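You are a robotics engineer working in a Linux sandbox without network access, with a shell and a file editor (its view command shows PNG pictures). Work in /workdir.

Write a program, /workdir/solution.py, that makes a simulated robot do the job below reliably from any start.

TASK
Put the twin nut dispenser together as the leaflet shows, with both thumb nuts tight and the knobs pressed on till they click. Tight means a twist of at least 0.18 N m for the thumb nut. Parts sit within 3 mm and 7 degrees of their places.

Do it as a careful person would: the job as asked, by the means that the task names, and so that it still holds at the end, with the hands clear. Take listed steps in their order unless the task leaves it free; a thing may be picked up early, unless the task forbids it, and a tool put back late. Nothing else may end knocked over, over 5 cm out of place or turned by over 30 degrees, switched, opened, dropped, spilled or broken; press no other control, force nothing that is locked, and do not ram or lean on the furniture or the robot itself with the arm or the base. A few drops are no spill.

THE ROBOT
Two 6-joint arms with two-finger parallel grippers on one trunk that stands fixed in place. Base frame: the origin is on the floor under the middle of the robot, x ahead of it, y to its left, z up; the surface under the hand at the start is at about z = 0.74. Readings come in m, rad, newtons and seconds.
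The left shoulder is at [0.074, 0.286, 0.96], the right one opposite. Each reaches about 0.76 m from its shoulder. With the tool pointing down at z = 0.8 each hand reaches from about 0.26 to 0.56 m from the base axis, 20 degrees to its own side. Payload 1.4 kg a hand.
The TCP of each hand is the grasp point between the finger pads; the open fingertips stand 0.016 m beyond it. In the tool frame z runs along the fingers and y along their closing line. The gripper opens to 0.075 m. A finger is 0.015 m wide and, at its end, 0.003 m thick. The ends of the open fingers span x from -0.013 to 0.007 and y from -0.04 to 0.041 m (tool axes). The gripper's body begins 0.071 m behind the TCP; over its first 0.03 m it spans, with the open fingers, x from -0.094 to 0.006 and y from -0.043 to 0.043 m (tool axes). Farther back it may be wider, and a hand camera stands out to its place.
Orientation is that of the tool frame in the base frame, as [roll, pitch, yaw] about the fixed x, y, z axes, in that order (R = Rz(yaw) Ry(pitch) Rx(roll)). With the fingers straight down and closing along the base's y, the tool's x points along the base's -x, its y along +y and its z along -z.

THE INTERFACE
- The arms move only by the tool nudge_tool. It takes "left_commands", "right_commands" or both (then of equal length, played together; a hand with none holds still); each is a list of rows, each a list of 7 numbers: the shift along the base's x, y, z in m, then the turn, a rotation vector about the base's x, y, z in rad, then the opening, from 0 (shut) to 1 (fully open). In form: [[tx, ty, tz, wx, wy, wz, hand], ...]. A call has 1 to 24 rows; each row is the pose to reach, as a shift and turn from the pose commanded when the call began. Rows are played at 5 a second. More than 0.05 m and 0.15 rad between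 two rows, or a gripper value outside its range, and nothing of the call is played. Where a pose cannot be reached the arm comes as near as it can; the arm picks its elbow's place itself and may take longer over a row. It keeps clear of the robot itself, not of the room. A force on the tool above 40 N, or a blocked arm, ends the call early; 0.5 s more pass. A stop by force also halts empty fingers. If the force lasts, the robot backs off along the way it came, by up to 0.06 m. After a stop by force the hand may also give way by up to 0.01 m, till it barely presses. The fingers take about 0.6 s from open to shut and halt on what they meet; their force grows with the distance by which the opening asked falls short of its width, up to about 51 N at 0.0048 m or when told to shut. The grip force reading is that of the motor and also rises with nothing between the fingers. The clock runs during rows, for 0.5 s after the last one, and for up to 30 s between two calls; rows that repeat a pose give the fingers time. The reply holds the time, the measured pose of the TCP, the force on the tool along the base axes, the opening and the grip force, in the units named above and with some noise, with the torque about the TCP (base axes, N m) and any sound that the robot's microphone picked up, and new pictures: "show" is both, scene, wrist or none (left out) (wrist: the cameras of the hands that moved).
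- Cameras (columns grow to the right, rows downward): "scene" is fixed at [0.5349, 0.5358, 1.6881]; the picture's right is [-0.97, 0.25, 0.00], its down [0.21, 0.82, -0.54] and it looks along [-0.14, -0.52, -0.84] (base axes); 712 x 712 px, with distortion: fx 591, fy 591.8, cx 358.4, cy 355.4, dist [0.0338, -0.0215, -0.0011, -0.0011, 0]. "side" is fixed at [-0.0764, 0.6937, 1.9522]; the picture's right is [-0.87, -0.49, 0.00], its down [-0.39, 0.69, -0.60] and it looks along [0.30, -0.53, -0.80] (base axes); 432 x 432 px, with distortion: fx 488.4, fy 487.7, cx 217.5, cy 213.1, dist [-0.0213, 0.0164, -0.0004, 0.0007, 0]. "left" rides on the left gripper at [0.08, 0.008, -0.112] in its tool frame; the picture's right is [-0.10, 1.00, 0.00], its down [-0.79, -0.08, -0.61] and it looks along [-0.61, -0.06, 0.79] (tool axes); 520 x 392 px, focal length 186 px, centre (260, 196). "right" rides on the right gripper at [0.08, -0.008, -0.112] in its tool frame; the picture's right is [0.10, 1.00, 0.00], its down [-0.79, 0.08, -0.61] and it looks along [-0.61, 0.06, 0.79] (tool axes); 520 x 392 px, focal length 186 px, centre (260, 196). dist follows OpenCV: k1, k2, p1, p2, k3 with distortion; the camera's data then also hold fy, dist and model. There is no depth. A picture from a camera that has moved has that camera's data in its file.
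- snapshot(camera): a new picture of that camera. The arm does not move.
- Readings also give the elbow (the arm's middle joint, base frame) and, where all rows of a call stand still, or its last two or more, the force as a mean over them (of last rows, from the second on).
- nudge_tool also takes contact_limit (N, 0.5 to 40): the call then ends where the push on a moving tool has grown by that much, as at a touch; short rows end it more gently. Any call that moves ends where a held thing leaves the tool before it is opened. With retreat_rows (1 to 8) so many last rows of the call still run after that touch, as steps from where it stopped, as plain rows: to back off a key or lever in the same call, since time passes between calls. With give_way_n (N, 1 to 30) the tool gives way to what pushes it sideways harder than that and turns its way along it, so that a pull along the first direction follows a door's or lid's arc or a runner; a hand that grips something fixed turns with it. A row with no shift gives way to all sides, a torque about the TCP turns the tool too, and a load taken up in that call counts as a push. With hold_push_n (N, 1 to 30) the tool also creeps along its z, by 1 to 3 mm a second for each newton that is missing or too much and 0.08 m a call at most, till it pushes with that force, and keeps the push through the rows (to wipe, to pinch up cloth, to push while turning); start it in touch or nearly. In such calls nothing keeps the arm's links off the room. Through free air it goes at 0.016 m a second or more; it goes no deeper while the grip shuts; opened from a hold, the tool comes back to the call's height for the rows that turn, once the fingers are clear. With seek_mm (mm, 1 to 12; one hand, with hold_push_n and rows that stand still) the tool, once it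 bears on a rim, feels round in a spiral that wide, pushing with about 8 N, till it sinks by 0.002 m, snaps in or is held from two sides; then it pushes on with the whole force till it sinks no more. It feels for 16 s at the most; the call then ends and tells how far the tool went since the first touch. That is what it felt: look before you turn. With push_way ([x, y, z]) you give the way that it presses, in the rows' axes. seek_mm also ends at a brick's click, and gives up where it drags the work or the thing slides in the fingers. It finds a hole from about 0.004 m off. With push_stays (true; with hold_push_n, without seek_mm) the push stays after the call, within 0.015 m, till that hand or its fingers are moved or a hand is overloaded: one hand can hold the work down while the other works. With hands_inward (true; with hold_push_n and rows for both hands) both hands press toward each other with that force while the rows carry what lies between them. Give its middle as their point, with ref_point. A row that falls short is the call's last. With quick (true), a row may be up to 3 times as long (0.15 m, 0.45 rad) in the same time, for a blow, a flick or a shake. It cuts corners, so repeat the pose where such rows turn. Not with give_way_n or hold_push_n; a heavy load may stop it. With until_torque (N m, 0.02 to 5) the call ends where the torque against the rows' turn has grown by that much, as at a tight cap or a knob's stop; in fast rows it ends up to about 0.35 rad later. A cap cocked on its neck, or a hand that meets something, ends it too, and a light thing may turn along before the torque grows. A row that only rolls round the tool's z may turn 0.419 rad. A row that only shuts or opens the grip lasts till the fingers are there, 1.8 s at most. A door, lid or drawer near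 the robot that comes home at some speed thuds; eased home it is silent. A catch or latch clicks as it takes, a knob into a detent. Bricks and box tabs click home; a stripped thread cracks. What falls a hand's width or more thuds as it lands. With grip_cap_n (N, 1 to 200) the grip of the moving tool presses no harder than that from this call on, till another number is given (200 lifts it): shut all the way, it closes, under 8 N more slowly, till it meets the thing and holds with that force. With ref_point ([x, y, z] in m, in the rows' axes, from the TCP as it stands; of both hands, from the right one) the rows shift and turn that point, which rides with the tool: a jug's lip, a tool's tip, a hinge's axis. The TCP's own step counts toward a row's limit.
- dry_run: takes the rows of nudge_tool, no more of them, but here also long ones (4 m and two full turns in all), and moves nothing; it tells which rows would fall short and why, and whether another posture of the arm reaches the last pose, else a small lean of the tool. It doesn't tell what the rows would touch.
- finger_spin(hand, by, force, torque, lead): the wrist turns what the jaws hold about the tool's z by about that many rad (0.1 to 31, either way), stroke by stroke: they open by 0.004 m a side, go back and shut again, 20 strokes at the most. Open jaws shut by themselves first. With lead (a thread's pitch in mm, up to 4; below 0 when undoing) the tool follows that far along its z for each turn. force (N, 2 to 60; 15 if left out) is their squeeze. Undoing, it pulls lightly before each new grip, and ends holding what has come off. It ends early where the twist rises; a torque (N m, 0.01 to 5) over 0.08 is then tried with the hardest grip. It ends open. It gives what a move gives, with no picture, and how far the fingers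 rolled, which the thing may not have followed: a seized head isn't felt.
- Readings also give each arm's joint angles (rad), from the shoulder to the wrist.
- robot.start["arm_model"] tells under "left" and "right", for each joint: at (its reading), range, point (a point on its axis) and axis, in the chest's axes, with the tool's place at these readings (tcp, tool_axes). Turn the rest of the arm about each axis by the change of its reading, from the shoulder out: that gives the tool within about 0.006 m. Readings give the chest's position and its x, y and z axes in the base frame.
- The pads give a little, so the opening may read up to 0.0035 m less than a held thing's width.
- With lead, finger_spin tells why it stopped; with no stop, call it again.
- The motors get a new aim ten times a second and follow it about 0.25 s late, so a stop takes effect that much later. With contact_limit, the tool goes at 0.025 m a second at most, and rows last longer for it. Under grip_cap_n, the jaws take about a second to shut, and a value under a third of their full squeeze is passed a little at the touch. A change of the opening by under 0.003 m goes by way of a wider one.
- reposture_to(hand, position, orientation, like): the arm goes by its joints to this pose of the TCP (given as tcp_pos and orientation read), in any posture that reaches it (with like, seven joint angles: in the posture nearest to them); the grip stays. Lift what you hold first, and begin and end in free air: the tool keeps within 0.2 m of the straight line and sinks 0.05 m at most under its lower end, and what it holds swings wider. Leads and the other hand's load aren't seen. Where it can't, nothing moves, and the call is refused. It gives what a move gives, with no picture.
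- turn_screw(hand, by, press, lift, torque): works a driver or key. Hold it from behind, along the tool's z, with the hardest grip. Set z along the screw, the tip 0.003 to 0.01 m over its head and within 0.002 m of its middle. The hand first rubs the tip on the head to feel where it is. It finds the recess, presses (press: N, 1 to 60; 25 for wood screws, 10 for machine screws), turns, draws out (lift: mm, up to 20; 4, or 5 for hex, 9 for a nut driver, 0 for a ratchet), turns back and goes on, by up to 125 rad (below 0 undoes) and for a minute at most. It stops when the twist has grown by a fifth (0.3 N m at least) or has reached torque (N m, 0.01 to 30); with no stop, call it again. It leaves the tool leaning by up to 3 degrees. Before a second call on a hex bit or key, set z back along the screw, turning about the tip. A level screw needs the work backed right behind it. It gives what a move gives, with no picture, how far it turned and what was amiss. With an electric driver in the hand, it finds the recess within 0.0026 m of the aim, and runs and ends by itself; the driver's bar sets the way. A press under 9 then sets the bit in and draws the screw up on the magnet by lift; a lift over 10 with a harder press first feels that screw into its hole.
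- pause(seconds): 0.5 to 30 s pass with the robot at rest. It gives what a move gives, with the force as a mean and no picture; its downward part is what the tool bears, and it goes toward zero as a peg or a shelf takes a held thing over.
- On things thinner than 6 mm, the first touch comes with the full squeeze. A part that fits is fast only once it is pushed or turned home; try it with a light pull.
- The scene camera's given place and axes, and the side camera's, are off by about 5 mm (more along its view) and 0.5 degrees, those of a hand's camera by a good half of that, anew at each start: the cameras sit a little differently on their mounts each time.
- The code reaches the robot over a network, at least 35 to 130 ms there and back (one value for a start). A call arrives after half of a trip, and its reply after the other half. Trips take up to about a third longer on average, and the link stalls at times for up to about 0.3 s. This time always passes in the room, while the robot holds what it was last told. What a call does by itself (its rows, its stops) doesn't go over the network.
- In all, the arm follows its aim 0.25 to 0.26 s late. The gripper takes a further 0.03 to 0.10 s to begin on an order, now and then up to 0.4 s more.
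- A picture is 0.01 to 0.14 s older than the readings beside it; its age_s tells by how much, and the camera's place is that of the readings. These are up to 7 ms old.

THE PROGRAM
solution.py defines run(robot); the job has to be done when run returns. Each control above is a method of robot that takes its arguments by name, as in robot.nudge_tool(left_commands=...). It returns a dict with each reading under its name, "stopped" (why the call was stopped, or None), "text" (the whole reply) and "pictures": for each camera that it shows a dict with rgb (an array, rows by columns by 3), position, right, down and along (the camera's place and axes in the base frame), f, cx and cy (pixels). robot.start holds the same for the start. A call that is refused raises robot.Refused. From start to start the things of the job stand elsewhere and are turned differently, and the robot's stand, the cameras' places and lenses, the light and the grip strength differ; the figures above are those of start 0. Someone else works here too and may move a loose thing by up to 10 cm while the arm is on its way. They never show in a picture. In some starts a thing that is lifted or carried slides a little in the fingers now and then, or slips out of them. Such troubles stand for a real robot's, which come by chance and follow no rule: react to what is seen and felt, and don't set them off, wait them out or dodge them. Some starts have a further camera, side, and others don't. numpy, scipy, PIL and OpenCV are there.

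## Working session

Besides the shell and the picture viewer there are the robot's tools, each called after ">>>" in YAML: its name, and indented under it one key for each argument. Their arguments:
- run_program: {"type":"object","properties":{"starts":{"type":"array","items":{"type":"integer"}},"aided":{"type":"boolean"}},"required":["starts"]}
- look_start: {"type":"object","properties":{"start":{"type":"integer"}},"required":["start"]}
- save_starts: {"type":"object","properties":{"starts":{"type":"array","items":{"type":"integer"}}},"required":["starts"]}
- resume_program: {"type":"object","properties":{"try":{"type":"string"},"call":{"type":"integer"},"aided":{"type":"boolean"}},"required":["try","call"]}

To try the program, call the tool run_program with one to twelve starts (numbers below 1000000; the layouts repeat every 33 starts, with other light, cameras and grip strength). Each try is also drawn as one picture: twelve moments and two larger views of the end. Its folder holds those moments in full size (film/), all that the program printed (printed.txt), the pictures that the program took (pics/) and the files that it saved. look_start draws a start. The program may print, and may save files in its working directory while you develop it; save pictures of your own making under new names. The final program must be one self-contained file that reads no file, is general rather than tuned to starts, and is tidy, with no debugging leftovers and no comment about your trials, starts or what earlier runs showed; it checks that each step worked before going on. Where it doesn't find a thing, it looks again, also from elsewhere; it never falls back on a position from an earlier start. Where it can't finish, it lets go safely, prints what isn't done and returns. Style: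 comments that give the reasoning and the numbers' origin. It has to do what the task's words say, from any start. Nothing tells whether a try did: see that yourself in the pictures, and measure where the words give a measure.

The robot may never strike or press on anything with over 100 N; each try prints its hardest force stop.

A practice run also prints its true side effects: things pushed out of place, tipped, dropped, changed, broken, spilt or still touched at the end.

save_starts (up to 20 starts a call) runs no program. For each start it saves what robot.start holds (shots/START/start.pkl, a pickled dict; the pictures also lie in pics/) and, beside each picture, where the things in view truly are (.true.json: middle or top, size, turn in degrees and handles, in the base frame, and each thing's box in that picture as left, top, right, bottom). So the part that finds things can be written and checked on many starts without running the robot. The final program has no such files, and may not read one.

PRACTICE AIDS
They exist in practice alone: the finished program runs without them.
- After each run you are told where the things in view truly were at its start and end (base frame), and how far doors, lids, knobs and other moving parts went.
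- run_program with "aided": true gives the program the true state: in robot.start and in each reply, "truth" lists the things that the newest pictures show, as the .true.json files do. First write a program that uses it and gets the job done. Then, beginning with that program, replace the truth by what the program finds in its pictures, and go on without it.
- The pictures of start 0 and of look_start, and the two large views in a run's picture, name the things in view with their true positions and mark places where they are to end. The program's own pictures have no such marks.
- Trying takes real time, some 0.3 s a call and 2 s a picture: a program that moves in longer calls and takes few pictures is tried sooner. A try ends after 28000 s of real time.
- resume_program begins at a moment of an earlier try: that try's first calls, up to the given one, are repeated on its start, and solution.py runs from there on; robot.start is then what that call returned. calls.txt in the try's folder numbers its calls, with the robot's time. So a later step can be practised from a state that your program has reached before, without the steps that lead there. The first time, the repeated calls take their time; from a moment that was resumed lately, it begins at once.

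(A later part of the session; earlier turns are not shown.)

```bash
cd /workdir && cat src/25_arm.py src/40_world.py
```

```text
# ------------------------------------------------------------------ what is known, and how well

class Node:
    """Something with a pose that the pictures can correct. Its errors fill one slot of the shared covariance."""

    slot, trust = slice(0, 0), 1.0

    def motion(self):
        """How the node moves (about the base's origin) with each of the estimated errors."""
        J = self.parent.motion() if self.parent else np.zeros((6, Belief.SIZE))
        J[:, self.slot] += adjoint(self.pose())[:, :self.slot.stop - self.slot.start]
        return J

    def __init__(self, local, parent=None):
        self.local, self.parent = local, parent

    def pose(self):
        return self.parent.pose() @ self.local if self.parent else self.local

    def correct(self, step):
        self.local = self.local @ stepped(step)

    def root(self):
        return self.parent.root() if self.parent else self


class Body(Node):
    """A thing on the table. trust tells how well the latest pictures bore it out; at 0 its place is not known."""

    def __init__(self, kind, local, parent=None):
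        super().__init__(local, parent)
        self.kind, self.trust, self.fallen = kind, 0.0, False
        # The seat that it was last taken from, and the places where it was sought in vain.
        self.source, self.refuted = None, []

    def middle(self):
        return apply(self.pose(), self.kind.middle)

    def shape(self):
        return self.kind.mesh, self.pose()


class Belief:
    """One Kalman filter over the arms' errors, the cameras' mounts and the parts' poses."""

    SIZE = 2 * 21 + 6 * (4 + 20)

    def __init__(self):
        self.P = np.zeros((self.SIZE, self.SIZE))
        self.nodes = []

    def add(self, node, sd):
        start = self.nodes[-1].slot.stop if self.nodes else 0
        node.slot = slice(start, start + len(sd))
        self.nodes.append(node)
        self.loosen(node, sd)
        return node

    def forget(self, node, sd, about=None):
        self.P[node.slot], self.P[:, node.slot] = 0, 0
        self.loosen(node, sd, about)

    def loosen(self, node, sd, about=None):
        """Adds doubt: sd is given in the node's own axes, or in those of the pose about."""
        root = np.diag(sd) if about is None else adjoint(inverse(node.pose()) @ about) * sd
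        self.P[node.slot, node.slot] += root @ root.T

    def correct(self, change):
        for node in self.nodes:
            node.correct(change[node.slot])

    def attach(self, body, parent, pose):
        """From now on the body, at this pose, moves with this parent (None: the table)."""
        F = np.eye(self.SIZE)
        F[body.slot] = adjoint(inverse(pose)) @ (body.motion() - (parent.motion() if parent else 0))
        self.P = F @ self.P @ F.T
        body.parent, body.local = parent, inverse(parent.pose()) @ pose if parent else pose

    def impose(self, body, pose, sd, about):
        """Takes in that the body has this pose on its parent; sd is infinite where that is not known."""
        rows = adjoint(inverse(about) @ body.pose()) / sd[:, None]
        miss = step_of(inverse(about) @ pose @ inverse(body.pose()) @ about) / sd
        H = np.zeros_like(self.P)
        H[body.slot, body.slot] = rows.T @ rows
        self.P = self.narrowed(H)
        self.correct(self.P[:, body.slot] @ rows.T @ miss)

    def narrowed(self, information):
        P = np.linalg.solve(np.eye(self.SIZE) + self.P @ information, self.P)
        return (P + P.T) / 2


# ------------------------------------------------------------------ the arms
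# Lengths and joint ranges are those of robot.start["arm_model"]; the left arm mirrors the right.

LIMITS = np.array([[-2.583, 3.019], [-1.536, 2.059], [0.035, 3.054], [-1.536, 1.536], [0.035, 3.107], [-2.059, 2.059]])
UPPER, FORE, CRANK, WRIST = 0.264, 0.245, 0.06, 0.074
DOWN = turned(np.pi * EY)
FLANGE = at(-44, 0, -166.3) @ DOWN
OPEN = 0.075
# The middle of the fingertips' pads.
PINCH = at(-1, 0, 7)
# Measured on this robot, joint by joint: how far the command has to lead (rad) before friction lets the joint
# follow, how far from its aim the joint then comes to rest, and its torque (N m) for each rad that it trails.
BAND = np.array([7, 17, 12, 12, 10, 8]) * 1e-3
SCATTER = np.array([2.5, 4, 6, 3, 2.5, 2]) * 1e-3
STIFFNESS = np.array([80, 80, 80, 10, 10, 10])
# A finger as the hand's camera shows it, in mm: z, x of its far edge, y of its inner and outer face.
FIN = [(-66, -85, 3.5, 26.5), (-50, -63, 3, 24), (-25, -42, 2, 14.3), (-12, -29, 1, 7.7), (-4, -21, 0.3, 6.2),
       (6, -13, 0.1, 4.1), (14.4, -4, 0, 2.5)]
FINGERS = [Kind("finger", [loft(BLACK, *[rectangle(6.2 - x, y1 - y0, z, (6.2 + x) / 2, s * (y0 + y1) / 2)
                                         for z, x, y0, y1 in FIN]),
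                           block(VAGUE, -96, 9, *sorted((0, s * 32)), -82, -62)]) for s in (1, -1)]
# Boxes round the upper arm, forearm, wrist and hand, to tell what they hide in a picture.
HIDING = {1: Mesh(block(VAGUE, -50, 50, -55, 55, -50, 310)), 2: Mesh(block(VAGUE, -50, 290, -48, 48, -20, 110)),
          3: Mesh(block(VAGUE, -50, 105, -50, 50, -115, 45)),
          5: Mesh(block(VAGUE, -96, 10, -48, 48, -108, -66), block(VAGUE, -84, -4, -40, 40, -175, -100))}
CAMERA_CASE = Mesh(block(VAGUE, 0, 102, -26, 26, -145, -92))
# Balls (x, y, z, radius) that fill the same links of the left arm and one finger, to keep them clear of the room.
# The links' are 5 mm too thick, since they are placed less exactly than the fingers.
BALLS = {
    2: [(x, 0, 60, 47) for x in (0, 60, 120, 180, 245)],
    3: [(0, 0, -50, 47), (62, 0, -74, 47)],
    5: [(x, y, -87, 22) for x in (-10, -44, -78) for y in (-28, 0, 28)]
    + [(-44, 0, -122, 41), (-44, 0, -160, 41), (85, 8, -118, 21), (55, 6, -122, 13), (25, 4, -125, 13)]}
FIN_BALLS = np.array([(x, (y0 + y1) / 2, z, (y1 - y0) / 2) for z, far, y0, y1 in [*FIN, (-38, -53, 2.5, 19)]
                      for x in np.linspace(far + (y1 - y0) / 2, 6.2 - (y1 - y0) / 2, 3)]) * MM
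# The robot's own deck, pole and the arms' feet, in the base frame.
TRUNK = np.array([(-82, 163, -433, 433, 798, 862), (-100, 0, -50, 50, 862, 1700),
                  (15, 105, 255, 345, 862, 950), (15, 105, -345, -255, 862, 950)])
TRUNK_SHAPE = Mesh(*[block(VAGUE, *box) for box in TRUNK]), np.eye(4)


def links(side, q):
    """Frames of the six links for joint angles q (or a stack of them); the last is the tool's."""
    q = np.moveaxis(q, -1, 0)
    frames = [hinge(2, side * q[0], (0.06, -0.3 * side, 0.96))]
    for joint in (hinge(1, q[1], (0.02, 0, 0)), hinge(1, q[2] - np.pi / 2, (0, 0, UPPER)),
                  hinge(1, q[3] - np.pi / 2, (FORE, 0, CRANK)), hinge(0, side * (np.pi / 2 - q[4]), (0, 0, -WRIST)),
                  hinge(2, -side * q[5]) @ FLANGE):
        frames.append(frames[-1] @ joint)
    return frames


def angles(side, T):
    """Joint angles for tool poses T, and the length that the arm has to spare (below 0: out of reach)."""
    T = T @ inverse(FLANGE)
    x, y, z = np.moveaxis(T[..., :3, 3] - (0.06, -0.3 * side, 0.96), -1, 0)
    azimuth = np.arctan2(y, x)
    T = hinge(2, -azimuth) @ T
    pitch, lean = np.arctan2(T[..., 0, 2], T[..., 2, 2]), -np.arcsin(np.clip(T[..., 1, 2], -1, 1))
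    T = hinge(0, -lean) @ hinge(1, -pitch) @ T
    out, up = np.hypot(x, y) + WRIST * np.sin(pitch) - 0.02, z + WRIST * np.cos(pitch)
    far, fore = np.hypot(out, up), np.hypot(FORE, CRANK)
    shoulder = np.arctan2(out, up) - np.arccos(np.clip((UPPER ** 2 + far ** 2 - fore ** 2) / (2 * UPPER * far), -1, 1))
    elbow = np.arccos(np.clip((far ** 2 - UPPER ** 2 - fore ** 2) / (2 * UPPER * fore), -1, 1)) + np.arctan2(CRANK, FORE)
    q = [side * azimuth, shoulder, elbow, wrap(pitch - shoulder - elbow + np.pi), np.pi / 2 - side * lean,
         -side * np.arctan2(T[..., 1, 0], T[..., 0, 0])]
    return np.stack(q, -1), UPPER + fore - far


def levers(q):
    """How strongly the arm's weight bends the shoulder, elbow and wrist."""
    fore = q[..., 1] + q[..., 2] - np.pi / 2
    hand = -0.12 * np.sin(fore + q[..., 3] - np.pi / 2)
    reach = FORE * np.cos(fore) + CRANK * np.sin(fore)
    zero = np.zeros_like(hand)
    return np.stack([zero, UPPER * np.sin(q[..., 1]) + 0.6 * reach + 0.3 * hand, reach + 0.6 * hand, hand, zero, zero], -1)


class Arm(Node):
    """Where an arm truly is for its readings: its foot, its joints' zeros and their bending are estimated,
    and a last small error at the tool (the wobble) that fades as the arm moves on."""

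    PRIOR = np.r_[spread(10, 0.8), np.array([2, 2, 2, 3.5, 2.5, 2.5]) * DEG, [0.06] * 3, np.zeros(6)]
    WOBBLE = spread(0.9, 0.3)

    def __init__(self, name, reply):
        self.name, self.side = name, 1 if name == "right" else -1
        # The part in the hand, how it is held, the seat that it goes to, and how well it fitted the last picture.
        self.parent, self.held, self.grip, self.target, self.fitted = None, None, None, None, 0
        self.foot = np.array([0.06, -0.3 * self.side, 0.96])
        self.errors = np.zeros(21)
        self.read(reply)
        self.command, self.opening, self.load = self.q.copy(), min(self.width, OPEN), np.zeros(6)
        self.unlearn()

    def unlearn(self):
        # Rows are steps from the commanded pose, which is not told: after a stop the arm is astray from it.
        self.astray = False
        # How far each joint hangs off its command and how far friction makes it trail, with their covariance.
        self.sag, self.band = np.zeros(6), BAND.copy()
        self.doubt = [np.eye(2) * (0.2 * band) ** 2 for band in BAND]

    def read(self, reply):
        self.told = frame(reply[self.name + "_tcp_pos"],
                          Rotation.from_euler("xyz", reply[self.name + "_orientation"]).as_matrix())
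        # The tool's pose is given with more digits than the joints' angles are.
        self.q = angles(self.side, self.told)[0]
        self.width = reply[self.name + "_width"]

    def holds(self):
        return self.width > 0.4 * self.grip.width

    def correct(self, step):
        self.errors = self.errors + step

    def base(self):
        return shifted(stepped(self.errors[:6]), self.foot) @ frame(-self.foot)

    def bent(self, q):
        return self.errors[6:12] + levers(q) * np.r_[0, self.errors[12:15], 0, 0]

    def frames(self, q):
        base = self.base()
        frames = [base @ link for link in links(self.side, q + self.bent(q))]
        return frames[:5] + [frames[5] @ stepped(self.errors[15:])]

    def tool(self, q):
        return self.frames(q)[5]

    def pose(self):
        return self.tool(self.q)

    def solve(self, T):
        """The readings at which the tool truly is at T, and the reach to spare."""
        true, spare = angles(self.side, inverse(self.base()) @ T @ inverse(stepped(self.errors[15:])))
        return true - self.bent(true - self.bent(true)), spare

    def screws(self, q):
        """The motion about the base's origin for a turn of each joint."""
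        frames = self.frames(q)
        frames[5] = frames[5] @ inverse(FLANGE)
        signs = self.side, 1, 1, 1, -self.side, -self.side
        return np.array([s * adjoint(T)[:, 3 + axis] for T, axis, s in zip(frames, (2, 1, 1, 1, 0, 2), signs)]).T

    def steering(self, pose):
        """How a pose that rides on the tool moves, in its own axes, for a turn of each joint."""
        return adjoint(inverse(pose)) @ self.screws(self.q)

    def motion(self):
        screws = self.screws(self.q)
        J = np.zeros((6, Belief.SIZE))
        J[:, self.slot] = np.c_[adjoint(frame(self.foot)), screws, (screws * levers(self.q))[:, 1:4], adjoint(self.pose())]
        return J

    def fingers(self):
        return [Body(kind, frame(s * self.width / 2 * EY), self) for kind, s in zip(FINGERS, (1, -1))]

    def shapes(self, own_camera):
        frames = self.frames(self.q)
        return ([(mesh, frames[k]) for k, mesh in HIDING.items()] + [finger.shape() for finger in self.fingers()]
                + [(CAMERA_CASE, frames[5])] * (not own_camera))

    def balls(self, q, width):
        """Centres and radii of the balls that fill the arm; the fingers' come last."""
        frames = self.frames(q)
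        groups = [(frames[k], np.array(balls) * (1, -self.side, 1, 1) * MM) for k, balls in BALLS.items()]
        groups += [(frames[5], (FIN_BALLS + (0, width / 2, 0, 0)) * (1, s, 1, 1)) for s in (1, -1)]
        return (np.concatenate([apply(T, balls[:, :3]) for T, balls in groups], -2),
                np.concatenate([balls[:, 3] for _, balls in groups]))


# ------------------------------------------------------------------ the robot's picture of the room

# Large things first: what they explain of a picture is not mistaken for a smaller one.
KIT = [STAND, LEAFLET, PLATE, RED_LID, GREEN_LID, HOUSING, HOUSING, WHEEL, WHEEL, HOPPER, HOPPER, RACK, CUP, CUP,
       KNOB, KNOB, NUT, NUT]
# These run along the table, to within so many degrees.
FACING = {LEAFLET: 0, STAND: 49, RACK: 49}
# These are modelled only well enough to keep clear of them.
SCENERY = LEAFLET, RACK


class World:
    LOST, SURE = 0.22, 0.62

    def __init__(self, start):
        self.belief = Belief()
        self.arms = {name: self.belief.add(Arm(name, start), Arm.PRIOR) for name in ("left", "right")}
        for arm in self.arms.values():
            self.drift(arm, np.inf)
        self.cameras, self.woods, self.table = {}, {}, None
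        self.kit = [self.belief.add(Body(kind, np.eye(4)), np.zeros(6)) for kind in KIT]
        self.stand, self.rack = self.of(STAND)[0], self.of(RACK)[0]
        for kind, x in (GREEN_TICKET, -43), (RED_TICKET, 43):
            self.kit.append(self.belief.add(Body(kind, at(x, 0, 8), self.rack), spread((3, 1, 0.3), (2, 0.2, 1.5))))

    @property
    def bodies(self):
        """Those whose place is known."""
        return [body for body in self.kit if body.root().trust]

    def of(self, kind):
        return [body for body in self.kit if body.kind is kind]

    def missing(self, trust=0):
        return [body for body in self.kit if not body.parent and body.trust <= trust]

    def drift(self, arm, way):
        """After the tool has gone this way (m), less is known of its wobble."""
        kept = np.exp(-way / 0.15)
        slot = slice(arm.slot.start + 15, arm.slot.stop)
        P = self.belief.P
        P[slot] *= kept
        P[:, slot] *= kept
        P[slot, slot] += np.diag(Arm.WOBBLE ** 2 * (1 - kept ** 2))
        arm.errors[15:] *= kept

    def read(self, reply):
        for arm in self.arms.values():
            before = arm.told
            arm.read(reply)
            step = difference(arm.told, before)
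            self.drift(arm, norm(step[:3]) + 0.2 * norm(step[3:]))

    def lay(self, body, pose, shift, turn):
        """The body lies on the table at about this pose (mm, degrees)."""
        body.parent, body.local = None, pose
        self.belief.forget(body, spread((shift, shift, 0.2), (0.1, 0.1, turn)), frame(body.middle()))

    def mislay(self, body):
        """The body has fallen, somewhere near its last place."""
        self.lay(body, planar(*body.middle()[:2], TABLE + body.kind.rest, 0), 30, 0)
        body.trust, body.fallen = 0, True

    def take(self, arm, body, grip):
        """The body is between the pads now, and has squared itself to them."""
        tool = arm.pose()
        self.belief.attach(body, arm, body.pose())
        self.belief.loosen(body, spread((0.5, 5, 0.3), (4, 1, 8)), tool)
        self.belief.impose(body, tool @ inverse(grip.T), spread((np.inf, 0.8, np.inf), (1, np.inf, 1)), tool)
        arm.held, arm.grip, arm.target = body, grip, None

    def stir(self, body, size=1.0):
        """The body may have slid: between the pads, in its seat or on the table."""
        if isinstance(body.parent, Arm):
            # It slides where its weight or a seat pushes it, and swings about the line between the pads.
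            pinch = body.parent.pose() @ PINCH
            self.belief.loosen(body, size * spread(0.5, (2, 9, 2)), pinch)
            self.belief.loosen(body, np.sqrt(size) * spread((0, 0, 5), 0), frame(pinch[:3, 3]))
            self.belief.loosen(body, size * spread((0, 0, 2), 0))
        elif body.parent:
            self.belief.loosen(body, size * spread(3.5, 4))
        else:
            turn = min(10, 0.4 / body.kind.radius)
            self.belief.loosen(body, size * spread((8, 8, 0), (0, 0, turn)), frame(body.middle()))

    def view(self, name, picture):
        view, arm = View(picture), self.arms.get(name)
        if name not in self.cameras:
            # How far the cameras sit from their told places is given with the robot's description.
            mount = Node(inverse(arm.told) @ view.T, arm) if arm else Node(view.T)
            self.cameras[name] = self.belief.add(mount, spread(2.7, 0.3) if arm else spread((5, 5, 9), 0.5))
        view.camera = self.cameras[name]
        view.T = view.camera.pose()
        view.blockers = [TRUNK_SHAPE] + [shape for other in self.arms.values() for shape in other.shapes(other is arm)]
        wood = view.wood_colour()
        if wood is not None:
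            self.woods[name] = wood
        view.classify(self.woods.get(name, np.array([165, 153, 122])))
        return view

    def fit(self, view, fingers=False):
        """Fits the bodies to a view. Gives, for each that it should show, how well it bears the body out and how
        much that counts."""
        shown = [body for body in self.bodies if self.in_view(view, body)]
        fitted, blockers = [body for body in shown if body.kind not in SCENERY], view.blockers
        if fingers:
            meshes = [kind.mesh for kind in FINGERS]
            view.blockers = [s for s in blockers if s[0] not in meshes or norm(s[1][:3, 3] - view.T[:3, 3]) > 0.17]
            fitted += view.camera.parent.fingers()
        fit = Fit(self.belief, view, fitted, [body for body in shown if body not in fitted])
        view.blockers, seen, weight = blockers, {}, {}
        for body in [body for body in shown if body in fit.support]:
            colour, visible = colours(view, body.kind, body.pose(), [b.shape() for b in shown if b is not body])
            if visible > 0.25:
                seen[body] = fit.support[body] * ramp(colour, 0.1, 0.45)
                weight[body] = 0.6 * ramp(visible, 0.3, 0.8) * ramp(fit.length[body], 0, 120)
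        return seen, weight

    def absorb(self, name, picture, watched=(), fingers=False):
        """Takes in a picture. The watched bodies are sought farther off if they do not fit where they were."""
        view = self.view(name, picture)
        seen, weight = self.fit(view, fingers)
        arm = self.arms.get(name)
        slid = [body for body in watched if seen.get(body, 1) < (max(0.6, arm.fitted - 0.12) if arm and body is arm.held else 0.6)]
        for body in slid:
            self.stir(body)
        if slid:
            seen, weight = self.fit(view, fingers)
        if arm:
            arm.fitted = seen.get(arm.held, 0)
        # A picture that fits nothing may be at fault itself.
        if any(quality > Fit.GOOD and body.root() is not view.camera.root() for body, quality in seen.items()):
            for body in seen:
                judged = self.rack if body.parent is self.rack else body
                if judged.trust and not judged.parent:
                    judged.trust += weight[body] * (seen[body] - judged.trust) * (1 if judged is body else 0.5)
                    judged.trust *= judged.trust > self.LOST
        return view, seen

    @staticmethod
    def in_view(view, body):
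        local = apply(inverse(view.T), body.middle())
        size = view.f * body.kind.radius / max(local[2], 0.02)
        return local[2] > -body.kind.radius and size > 6 and view.inside(view.pixels(local), -1.5 * size - 15)

    def with_load(self, body):
        """One shape for a body and all that it carries."""
        parts = [(b.kind, inverse(body.pose()) @ b.pose()) for b in self.kit if b.root() is body]
        if len(parts) == 1:
            return body.kind
        return Kind(body.kind.name, [placed(solid, frame(T[:3, 3] / MM, T[:3, :3])) for kind, T in parts for solid in kind.solids])

    def refit(self, view, bodies):
        fitted = [body for body in self.bodies if body.root() in bodies and body.kind not in SCENERY]
        if fitted:
            Fit(self.belief, view, fitted, [body for body in self.bodies if body not in fitted])

    def review(self, view, body):
        """Corrects a bare body on the table if a close view shows that it lies otherwise. Tells whether it did."""
        if body.parent or self.with_load(body) is not body.kind or not (body.fallen or body.kind.name in RIVALS):
            return False
        search = Search(view, self.table, [b.shape() for b in self.bodies if b is not body])
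        if body.fallen:
            region = np.repeat(body.middle()[:2], 2) + np.tile((-0.03, 0.03), 2)
            quality, pose = search.find(body.kind, region, rests(body.kind, True), most=5)
            wrong = quality > max(Fit.GOOD, search.check(body.kind, body.pose())[0] + 0.06)
        else:
            quality, pose = search.settle(body.kind, body.pose())
            wrong = quality > Fit.GOOD and norm(difference(pose, body.pose())[3:]) > 1
        if wrong:
            self.lay(body, pose, 3, 3)
            self.refit(view, [body])
        return wrong

    def discover(self, view, least):
        """Places the missing bodies that fit the view at least so well, and doubtful ones that fit better elsewhere."""
        if self.table is None:
            self.table = view.table()
        search, found = None, []
        for body in self.missing(self.SURE):
            if body is not self.stand and not self.stand.trust:
                break
            if body.trust and body.kind in (STAND, LEAFLET):
                continue
            search = search or Search(view, self.table, [b.shape() for b in self.bodies])
            kind, region, limit = self.with_load(body), self.table.copy(), FACING.get(body.kind)
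            yaws = None if limit is None else (np.arange(-limit, limit + 1, 7) - 90) * DEG
            (x, y), ways = self.stand.pose()[:2, 3], rests(body.kind, body.fallen)
            if kind is LEAFLET:
                # It stands behind the stand. Its white is that of the wall, so only the wood round it places it.
                quality, pose = Search(view, (-9, 9, -9, 9), search.known).find(
                    kind, (x + 0.06, x + 0.25, y - 0.25, y + 0.25), ways, yaws, most=1)
            else:
                # Farther along the table lies somebody else's work.
                region[2:] = np.clip(region[2:], y - 0.7, y + 0.7) if self.stand.trust else region[2:]
                quality, pose = search.find(kind, region, ways, yaws, refuted=body.refuted)
            # These three have colours and sizes that nothing else has.
            quality = np.sqrt(quality) if body.kind in FACING else quality
            if quality > max(least, body.trust + 0.2):
                self.lay(body, pose, 12, 6 if kind.period or body.fallen else 0)
                body.trust = quality
                found.append(body)
                search.explain([(kind.mesh, pose)])
        self.refit(view, found)
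```

```bash
cd /workdir && cat dev/mock.py dev/ex.py dev/t_rake.py dev/t_plan.py dev/core.py dev/ed.py
```

```text
from ex import *
from t_plan import setup
class Refused(Exception): pass
class Mock:
    Refused=Refused
    def __init__(s,st):
        s.start=load(st); s.n=0; s.t=0; s.truth={}; s.last=s.start; s.nl=0
    def bind(s,j):
        s.j=j; s.cmd={n:a.told.copy() for n,a in j.world.arms.items()}; s.q={n:a.q.copy() for n,a in j.world.arms.items()}; s.w={n:OPEN for n in s.q}; s.turns=0; s.rng=np.random.default_rng(0); s.worst=(9,)
    def nudge_tool(s,left_commands=None,right_commands=None,show='none',quick=False,grip_cap_n=None):
        r={'stopped':None,'pictures':{},'text':''}; s.n+=1; j=s.j
        for n,rows in(('left',left_commands),('right',right_commands)):
            a=j.world.arms[n]
            if rows:
                R=np.array(rows); assert 1<=len(R)<=24 and np.isfinite(R).all(); D=np.diff(np.vstack([np.zeros(7),R]),axis=0); k=3 if quick else 1
                assert np.linalg.norm(D[:,:3],axis=1).max()<=.05*k and np.linalg.norm(D[:,3:6],axis=1).max()<=.15*k,'row too long'
                s.t+=.2*len(R)+.6; Q=[]
                for row in R:
                    c,spare=angles(a.side,nudged(s.cmd[n],row[:6]))
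                    if spare<-1e-4 or (c<LIMITS[:,0]).any() or (c>LIMITS[:,1]).any(): say('  SHORT',s.n,spare,c); j.troubles.append('short %d'%s.n)
                    b=BAND+SCATTER*s.rng.standard_normal(6); s.q[n]=np.where(abs(c-s.q[n])>b,c-np.sign(c-s.q[n])*b,s.q[n]); Q.append(s.q[n])
                s.cmd[n]=nudged(s.cmd[n],R[-1,:6]); s.w[n]=max(R[-1,6]*OPEN,j.gw if R[-1,6]==0 else 0)
                if a.held and a.held.kind is KNOB and j.seat and j.seat.offset(a.held)[2]<.003: r['heard']='snap'
                s.turns+=norm(R[-1,3:6])*(quick and R[-1,6]==0)
            T=links(a.side,s.q[n])[5]; r[n+'_tcp_pos']=T[:3,3]; r[n+'_orientation']=Rotation.from_matrix(T[:3,:3]).as_euler('xyz'); r[n+'_width']=s.w[n]
            r[n+'_moment']=[0,0,.4*(s.turns>6.3*2*np.pi)]; r[n+'_wrist_force']=[0,0,0]
        r['time_s']=s.t; s.last=r; return r
class M(X):
    gw=0
    def look(s,camera,*w,**k): s.view=None; return {}
    def survey(s): [s.world.view(n,s.robot.start['pictures'][n]) for n in s.world.arms]; s.both([polar(arm,*PARK) for arm in s.world.arms.values()])
    def locate(s,b,needed=True):
        for x in b:
            if x.middle()[2]>.5 and not x.parent: x.trust=1
    def shut(s,arm,body,grip): s.gw=grip.width; super().shut(arm,body,grip)
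    def sweep(s,nut): r=super().sweep(nut); s.span=r[3]; return r
    def advance(s,seats):
        for x in seats:
            for b in s.world.of(x.kind):
                if b not in s.world.bodies and b.middle()[2]<.5 and not x.body: b.parent,b.local=x.parent,x.local; x.body=b; return
        s.guard(Job.advance,s,seats)
    def face_front(s): s.guard(Job.face_front,s)
    def screw(s,seat): s.twists=[]; s.robot.turns=0; s.guard(Job.screw,s,seat)
def brief():
    import re; out=[]
    for l in open('log.txt'):
        m=re.match(r'  pick (.*) (left|right) tilt (-?\d+)',l)
        if m: out.append(m[1].split()[-1][:3]+'.'+m[2][0]+m[3])
        elif 'put down' in l: out[-1]+='>'
        elif 'twirl' in l: out.append('T('+' '.join(l.split()[1:7])+')')
        elif 'set aside' in l: out.append('A')
        elif 'raked' in l: out.append('RAKE'+l.split()[1][0])
        elif ' draw' in l: out.append('D'+l[6:-1].replace(' ',','))
    return ' '.join(out)
World.review=lambda *a:False
if __name__=='__main__':
  for st in map(int,sys.argv[1:]):
    os.makedirs(f'/tmp/m{st}',exist_ok=True); os.chdir(f'/tmp/m{st}'); open('log.txt','w')
    j0=setup(st); r=Mock(st); j=M(r); vars(j).update({k:v for k,v in vars(j0).items() if k!='robot'}); r.bind(j); j.troubles=[]; t0=time.time()
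    try: j.assemble(); j.finish(); msg='DONE'
    except Trouble as t: msg='FAILED '+str(t)
    print(st,msg,sum(s.body is not None for s in j.seats),'t %.0f calls %d cpu %.0f'%(r.t,r.n,time.time()-t0),sorted(set(j.troubles))[:5],brief(),flush=True)
from harness import *
import resource
U=np.array([1e3]*3+[1/DEG]*3)
def f(v,n=1): return '['+' '.join(('%.'+str(n)+'f')%x for x in v)+']'
class X(Job):
    resumed=False; until=None; seat=None
    def true(s,b):
        c=[t for t in things(s.robot) if KIND.get(t['name']) is b.kind] if s.robot.truth else []
        c=[t for t in c if norm(np.array(t['centre'])-b.middle())<.04]
        return min(c,key=lambda t:norm(np.array(t['centre'])-b.middle())) if c else None
    def err(s,b):
        t,ts=s.true(b),s.true(s.world.stand)
        if not t: return ''
        if not ts or b is s.world.stand or not b.parent: return 'e-t(abs) %s'%f((b.middle()-t['centre'])*1e3)
        TS=true_bodies([ts])[0][1]; p=apply(inverse(TS),t['centre'])
        return 'e-t %s tilt %s'%(f((apply(inverse(s.world.stand.pose()),b.middle())-p)*1e3),t['tilt'])
    def look(s,camera,*watched,**o):
        B=list(s.world.bodies); seen=super().look(camera,*watched,**o)
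        cv2.imwrite('v%03d_%s.jpg'%(s.robot.n,camera),draw(s.view,s.world.bodies,1.6 if camera in s.world.arms else 1.3,txt=s.robot.n,sup=seen)[...,::-1])
        with open('looks.pkl','ab') as fl: pickle.dump((s.robot.n,camera,s.view.T,[(a.name,a.q,a.width,a.errors) for a in s.world.arms.values()],[(b.kind.name,b.pose(),isinstance(b.parent,Arm),seen.get(b)) for b in s.world.bodies]),fl)
        gone=[b.kind.name for b in B if b not in s.world.bodies]
        if gone: say('   ',s.robot.n,camera,'LOST',gone)
        if watched:
            b=watched[0]; say('   ',s.robot.n,'look',*['%s %.2f'%(x.kind.name.split()[-1],seen.get(x,-1)) for x in watched],'off '+f(s.seat.offset(b)*U) if s.seat else '',s.err(b))
        return seen
    def steer(s,arm,*a,**k):
        n=s.robot.n; r=super().steer(arm,*a,**k)
        if s.robot.n>n and not hasattr(s,'twists'): say('   ',s.robot.n,'steer',s.robot.n-n,'from %.1f'%(r*1e3),f(s.seat.offset(arm.held)*U) if s.seat and arm.held else f(step_of(inverse(a[0])@arm.pose())*U))
        return r
    def pick(s,arm,body,grip):
        s.seat=None; say('  pick',body.kind.name,arm.name,'tilt',grip.tilt,'w %.1f'%(grip.width*1e3),'at',f(body.middle(),3),'trust %.2f'%body.root().trust)
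        super().pick(arm,body,grip); say('    width %.1f'%(arm.width*1e3),'in hand',f(difference(body.local,inverse(grip.T))*U))
    def put_down(s,arm,pose): s.seat=None; say('  put down',f(pose[:3,3],3)); super().put_down(arm,pose)
    def insert(s,arm,seat): s.seat=seat; super().insert(arm,seat)
    def enter(s,arm,seat,*a):
        r=super().enter(arm,seat,*a); say('   ',s.robot.n,'enter',r,f(seat.offset(arm.held)*U)); return r
    def rub(s,arm,*a): say('   ',s.robot.n,'RUB from',f(s.seat.offset(arm.held)*U)); super().rub(arm,*a)
    def press(s,arm,seat,*a):
        r=super().press(arm,seat,*a); say('   ',s.robot.n,'press',r,f(seat.offset(arm.held)*U),s.reply[arm.name+'_wrist_force']); return r
    def sweep(s,nut):
        s.seat=None; r=super().sweep(nut); say('  sweep',r[0].name,r[1].tilt,r[3]/DEG); return r
    def play(s,arm,c,openings=None,**k):
        super().play(arm,c,openings,**k)
        if k.get('quick') and openings is None: s.twists.append('%.2f'%s.reply[arm.name+'_moment'][2])
        elif k.get('quick'): s.twists.append('|')
    def guard(s,fn,*a):
        try: return fn(*a)
        except Trouble as t: say('  TROUBLE',s.robot.n,t); s.troubles.append('%d %s'%(s.robot.n,str(t)[:60])); raise
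    def recover(s): s.guard(super().recover)
    def advance(s,seats):
        checkpoint(s,seats[0].kind.name)
        if seats[0].kind is s.until: raise KeyboardInterrupt
        s.guard(super().advance,seats)
    def screw(s,seat):
        checkpoint(s,'screw'); s.twists=[]
        try: s.guard(super().screw,seat)
        finally: say('    twists',*s.twists); del s.twists
        say('    nut',f(seat.body.local[:3,3]*1e3),s.err(seat.body))
    def survey(s):
        if not s.resumed: super().survey(); say('survey',*['%s:%d'%(b.kind.name.split()[-1][:4],b.trust*100) for b in s.world.kit if not b.parent],'table',s.world.table)
    def leave(s,arm,seat): say('    leave'); super().leave(arm,seat)
    def sink(s,arm,seat):
        r=super().sink(arm,seat); say('    sink',r); return r
    def rake(s,body): say('  rake',body.kind.name,f(body.middle(),3)); r=super().rake(body); say('  raked',r); return r
    def draw(s,arm,body,pose,drag): s.seat=None; say('  draw',f(drag,3)); super().draw(arm,body,pose,drag)
    def inspect(s,p,least): say('  inspect',f(p,3),least); super().inspect(p,least)
    def set_aside(s,body,*a): say('  set aside',body.kind.name); return super().set_aside(body,*a)
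    def face_front(s): checkpoint(s,'turn'); s.seat=None; s.guard(super().face_front); say('    stand',f(s.world.stand.pose()[:2,3],3),'%.0f'%(yaw_of(s.world.stand.pose())/DEG),s.true(s.world.stand))
    def grasp_for(s,poses): r=super().grasp_for(poses); say('  twirl',r[0].name,r[1].tilt,r[1].width,r[2],'of',len(poses),f(poses[0][:2,3],3),f(poses[-1][:2,3],3)); return r
    def follow(s,arm,st,*a,**k):
        super().follow(arm,st,*a,**k)
        if arm.load.any(): say('   ',s.robot.n,'lag',f(difference(arm.tool(st[-1]),arm.pose())*U),'wrench',f(np.linalg.solve(arm.steering(frame(s.world.stand.pose()[:3,3])).T,arm.load*STIFFNESS)),s.reply[arm.name+'_wrist_force'],s.reply[arm.name+'_moment'],'w %.1f'%(arm.width*1e3))
    def regain(s,arm): c=arm.command-arm.q; super().regain(arm); say('   ',s.robot.n,'regain')
def audit(s):
    T=things(s.robot) if s.robot.truth else []; S=[t for t in T if t['name']=='dispenser stand']
    if S:
        TS=true_bodies(S)[0][1]
        for t in T: say('  end',t['name'],f(apply(inverse(TS),t['centre'])*1e3),'yaw %.0f'%(wrap(t['yaw']*DEG-yaw_of(TS))/DEG),'tilt',t['tilt'])
def main(robot,cls=X,until=None):
    robot=Logged(robot); t0=time.time(); resumed=robot.start['time_s']>0
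    if resumed: robot.start=dict(robot.start,pictures=robot.start.get('pictures') or {})
    j=cls(robot); j.troubles=[]
    if resumed: restore(j,robot); j.resumed=True; robot.start=dict(robot.start,pictures={'scene':None})
    j.until=until
    try: j.assemble(); msg='DONE'
    except Trouble as t: msg='FAILED '+str(t)
    except KeyboardInterrupt: msg='until'
    except Exception: msg='CRASH '+traceback.format_exc()[-200:]; say(traceback.format_exc())
    say(msg)
    try: j.finish(); j.look('scene'); audit(j)
    except Exception: msg+=' FINISH '+traceback.format_exc()[-100:]
    print(msg,'| placed',sum(s.body is not None for s in j.seats),'| t %.0f wall %.0f cpu %.0f MB %d'%(robot.t,time.time()-t0,time.process_time(),resource.getrusage(0).ru_maxrss/1024),'|',j.troubles)
from mock import *
j=setup(int(sys.argv[1])); w=j.world
body=max(j.lying(),key=lambda b:Carriage(w,b).taking.min()); print(body.kind.name,body.middle())
plan,pose=Carriage(w,body),body.pose()
def passes(kind,start,drag):
    points=apply(shifted(start,0.008*EZ),skin(kind)); return plan.rooms[0].distance(points+np.linspace(0,1,12)[:,None,None]*drag).min()
for L in (.07,.12,.17,.23,.3):
    for a in range(90,271,15):
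        d=L*hinge(2,a*DEG)[:3,0]; e=plan.ease(Seat(body.kind,None,shifted(pose,d*.85)))
        if e<9: print(L,a,'ease %.1f'%e,'part %.3f'%passes(body.kind,pose,d),'hood',np.round([passes(HOPPER,planar(*body.middle()[:2],TABLE+.006,y*20*DEG),d) for y in range(9)],3))
from core import *
LAY=pickle.load(open('/workdir/dev/layouts.pkl','rb'))
class Fake:
    def __init__(s,st): s.start=load(st)
def setup(st):
    j=Job(Fake(st)); w=j.world; used=[]
    L=list(LAY[st]); TB=true_bodies(truth(st))
    for name,T in L:
        b=next((b for b in w.kit if b.kind.name==name and b not in used),None)
        if b is None: continue
        used.append(b)
        if b.kind in TICKETS:
            if b.kind is RED_TICKET or not w.rack.trust: w.rack.local=T@inverse(b.local); w.rack.trust=1
        else: b.local=T; b.trust=1
    lf=w.of(LEAFLET)[0]; x=lf.pose()[0,3] if lf.trust else w.stand.pose()[0,3]+.12
    w.table=np.array([x-.39,x+.25,-1,1])
    return j
if __name__=='__main__':
  for st in map(int,sys.argv[1:]):
    j=setup(st); w=j.world; line=[]; t0=time.time()
    for seats in j.steps():
        j.seats+=seats
        for k in range(12):
            empty=[s for s in seats if not s.body]
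            if not empty: break
            un=[(b,s) for s in empty for b in j.loose(s.kind) if b not in w.bodies]
            if un:
                b,s=un[0]; b.parent,b.local=s.parent,s.local; s.body=b; line.append('?'); continue
            plan,seat=j.match(empty); b=plan.body
            try:
                arm,g,here,there,final=plan.first_leg(seat,3+2*j.detours.count(b))
                c=plan.direct(seat)
                line.append('%s%s%d%s'%(b.kind.name.split()[-1][:3]+':' if not j.detours.count(b) else '',arm.name[0],g.tilt,('(%.1f)'%c if c>2 else '') if final else ' >'))
            except Trouble:
                final=True; there=seat.pose(); line.append('**%s(take %.1f put %.1f r %.2f)**'%(b.kind.name,plan.taking.min(),plan.placing(seat)[0].min(),min(norm((b.middle()-a.foot)[:2]) for a in w.arms.values())))
            if final:
                b.parent,b.local=seat.parent,inverse(seat.parent.pose())@there; seat.body=b
                if b.kind is NUT:
                    try: a,g,f,sp=j.sweep(b); line.append('[%s%d %d]'%(a.name[0],g.tilt,sp/DEG))
                    except Trouble: line.append('**sweep**')
            else: b.parent,b.local=None,there; j.detours.append(b)
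    print(st,'%.0fs'%(time.time()-t0),w.stand.pose()[:2,3].round(2),round(yaw_of(w.stand.pose())/DEG),*line,flush=True)
import sys,glob,os; os.environ['OPENBLAS_NUM_THREADS']=os.environ['OMP_NUM_THREADS']='1'; import cv2; cv2.setNumThreads(1); sys.path.insert(0,'/workdir/dev')
for _f in sorted(glob.glob(os.environ.get('SRC','/workdir/src')+'/*.py')): exec(compile(open(_f).read(),_f,'exec'))
from view import grid,up,log
from truth import truth
from mont import load
import pickle,time
np.set_printoptions(precision=3,suppress=True,linewidth=170)
KIND={'dispenser stand':STAND,'bridge plate':PLATE,'catch cup':CUP,'wheel housing':HOUSING,'paddle wheel':WHEEL,'hopper':HOPPER,'red hopper lid':RED_LID,'green hopper lid':GREEN_LID,'red price ticket':RED_TICKET,'green price ticket':GREEN_TICKET,'thumb nut':NUT,'wheel knob':KNOB}
def true_bodies(T):
    out=[]
    for t in T:
        k=KIND[t['name']]; x,y,z=t['centre']; yaw=t['yaw']*DEG
        out.append((k,planar(x,y,TABLE+k.rest+.008*('ticket' in k.name),yaw)@frame(-k.middle*[1,1,0])))
    return out
def draw(view,bodies,k=2,box=None,gam=.6,txt=None,sup={}):
    im=up(view.rgb,k,gam); S=[b.shape() for b in bodies]
    for i,b in enumerate(bodies):
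        o=Outline(view,*S[i],S[:i]+S[i+1:],spacing=2)
        c=(255,0,255) if sup.get(b,1)>=Fit.GOOD else (255,0,0)
        for p in o.pixel: cv2.circle(im,tuple(np.round(((p+.5)*k-.5)*4).astype(int)),3,c,-1,shift=2)
        if b in sup and len(o.pixel): cv2.putText(im,'%.2f'%sup[b],tuple((o.pixel.min(0)*k).astype(int)),0,.45,(0,0,255),1)
    if box is not None: im=im[max(0,int(box[1]*k)):int(box[3]*k),max(0,int(box[0]*k)):int(box[2]*k)]
    im=im.copy()
    if txt is not None: cv2.putText(im,str(txt),(5,22),0,.7,(255,255,0),2)
    return im
import sys
def sub(f,*pairs):
    p='/workdir/'+(f if '/' in f else __import__('glob').glob('/workdir/src/%s*'%f)[0][9:]); s=open(p).read()
    for a,b in zip(pairs[::2],pairs[1::2]):
        assert s.count(a)==1,(f,s.count(a),a[:70]); s=s.replace(a,b)
    open(p,'w').write(s)
def cut(f,a,b,new):
    """replace from the line starting a up to (not including) b"""
    p='/workdir/'+(f if '/' in f else __import__('glob').glob('/workdir/src/%s*'%f)[0][9:]); s=open(p).read()
    assert s.count(a)==1,(f,s.count(a),a); i=s.index(a); j=s.index(b,i+len(a)) if b else len(s)
    open(p,'w').write(s[:i]+new+s[j:])
```

```bash
cd /workdir/dev && (timeout 280 python3 mock.py 20 & timeout 280 python3 mock.py 7; wait) && tail -30 /tmp/m20/log.txt && grep -n -B6 -A3 TROUBLE /tmp/m7/log.txt | head -60
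```

```text
20 FAILED no free way for the right arm 16 t 686 calls 357 cpu 24 ['357 no free way for the right arm'] cup.l12 cup.l18 pla.l6 nut.l18 nut.r36 T(left 0 0.054 21 of 21) hou.l12 hou.l48 whe.l12 whe.l42 kno.r42 kno.l18> kno.r42 hop.l42 hop.r48 lid.l18 lid.r54 tic.r60 tic.r42 tic.r48 tic.r42 tic.r54 tic.r48 tic.r60 tic.r42 tic.r54 tic.r48 tic.r60
7 DONE 17 t 735 calls 396 cpu 27 ['325 no free way for the right arm', '336 no free way for the right arm', '362 no free way for the right arm'] cup.r12 cup.r18 pla.r0 nut.r18 nut.r0 hou.r12 hou.r-6 whe.r18 whe.r18 kno.l48 kno.r-18 hop.r30 hop.r36 lid.l12> lid.r18 lid.r42> lid.r18 tic.r60 tic.r60 tic.r18 tic.r60 tic.r42 tic.r42
  pick green lid right tilt 54 w 13.0 at [0.437 -0.351 0.754] trust 1.00
    width 13.0 in hand [0.7 -0.0 0.1 0.0 0.1 -0.0]
    340 enter True [0.6 -0.5 1.6 0.8 0.8 0.3]
    sink True
    leave
  pick red ticket right tilt 60 w 54.0 at [0.566 -0.208 0.769] trust 1.00
    width 54.0 in hand [0.6 -0.0 0.9 -0.0 -0.4 0.0]
    354 enter True [2.1 -0.7 1.7 0.1 -1.1 0.0]
    sink True
    leave
  pick green ticket right tilt 42 w 54.0 at [0.564 -0.122 0.769] trust 1.00
  TROUBLE 357 no free way for the right arm
  pick green ticket right tilt 48 w 54.0 at [0.564 -0.122 0.769] trust 1.00
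  TROUBLE 357 no free way for the right arm
  pick green ticket right tilt 42 w 54.0 at [0.564 -0.122 0.769] trust 1.00
  TROUBLE 357 no free way for the right arm
  pick green ticket right tilt 54 w 54.0 at [0.564 -0.122 0.769] trust 1.00
  TROUBLE 357 no free way for the right arm
  pick green ticket right tilt 48 w 54.0 at [0.564 -0.122 0.769] trust 1.00
  TROUBLE 357 no free way for the right arm
  pick green ticket right tilt 60 w 54.0 at [0.564 -0.122 0.769] trust 1.00
  TROUBLE 357 no free way for the right arm
  pick green ticket right tilt 42 w 54.0 at [0.564 -0.122 0.769] trust 1.00
  TROUBLE 357 no free way for the right arm
  pick green ticket right tilt 54 w 54.0 at [0.564 -0.122 0.769] trust 1.00
  TROUBLE 357 no free way for the right arm
  pick green ticket right tilt 48 w 54.0 at [0.564 -0.122 0.769] trust 1.00
  TROUBLE 357 no free way for the right arm
  pick green ticket right tilt 60 w 54.0 at [0.564 -0.122 0.769] trust 1.00
  TROUBLE 357 no free way for the right arm
91-    width 35.2 in hand [-2.1 -0.0 -1.5 0.0 -0.3 -0.0]
92-    317 enter True [-0.3 -0.5 -0.1 -2.9 0.5 0.6]
93-    sink True
94-    leave
95-  pick green ticket right tilt 60 w 54.0 at [0.490 -0.529 0.769] trust 1.00
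96-    width 54.0 in hand [-0.1 0.0 0.7 -0.0 -0.5 0.0]
97:  TROUBLE 325 no free way for the right arm
98-    329 enter True [-1.3 -1.5 6.4 -0.2 -0.2 0.1]
99-    sink True
100-    leave
101-  pick green ticket right tilt 60 w 54.0 at [0.490 -0.529 0.769] trust 1.00
102-    width 54.0 in hand [1.1 0.0 0.4 -0.0 -0.0 0.0]
103:  TROUBLE 336 no free way for the right arm
104-    340 enter True [-2.0 -2.0 5.0 -0.5 0.4 -0.0]
105-    sink True
106-    leave
--
108-    width 54.0 in hand [0.2 0.0 0.4 -0.0 -0.1 0.0]
109-    355 enter True [-1.9 -1.9 3.1 -0.9 0.7 -1.1]
110-    sink True
111-    leave
112-  pick green ticket right tilt 60 w 54.0 at [0.490 -0.529 0.769] trust 1.00
113-    width 54.0 in hand [0.1 -0.0 1.1 0.0 -0.1 -0.0]
114:  TROUBLE 362 no free way for the right arm
115-    367 enter True [-2.0 -2.5 2.8 -0.7 0.0 0.4]
116-    sink True
117-    leave
```

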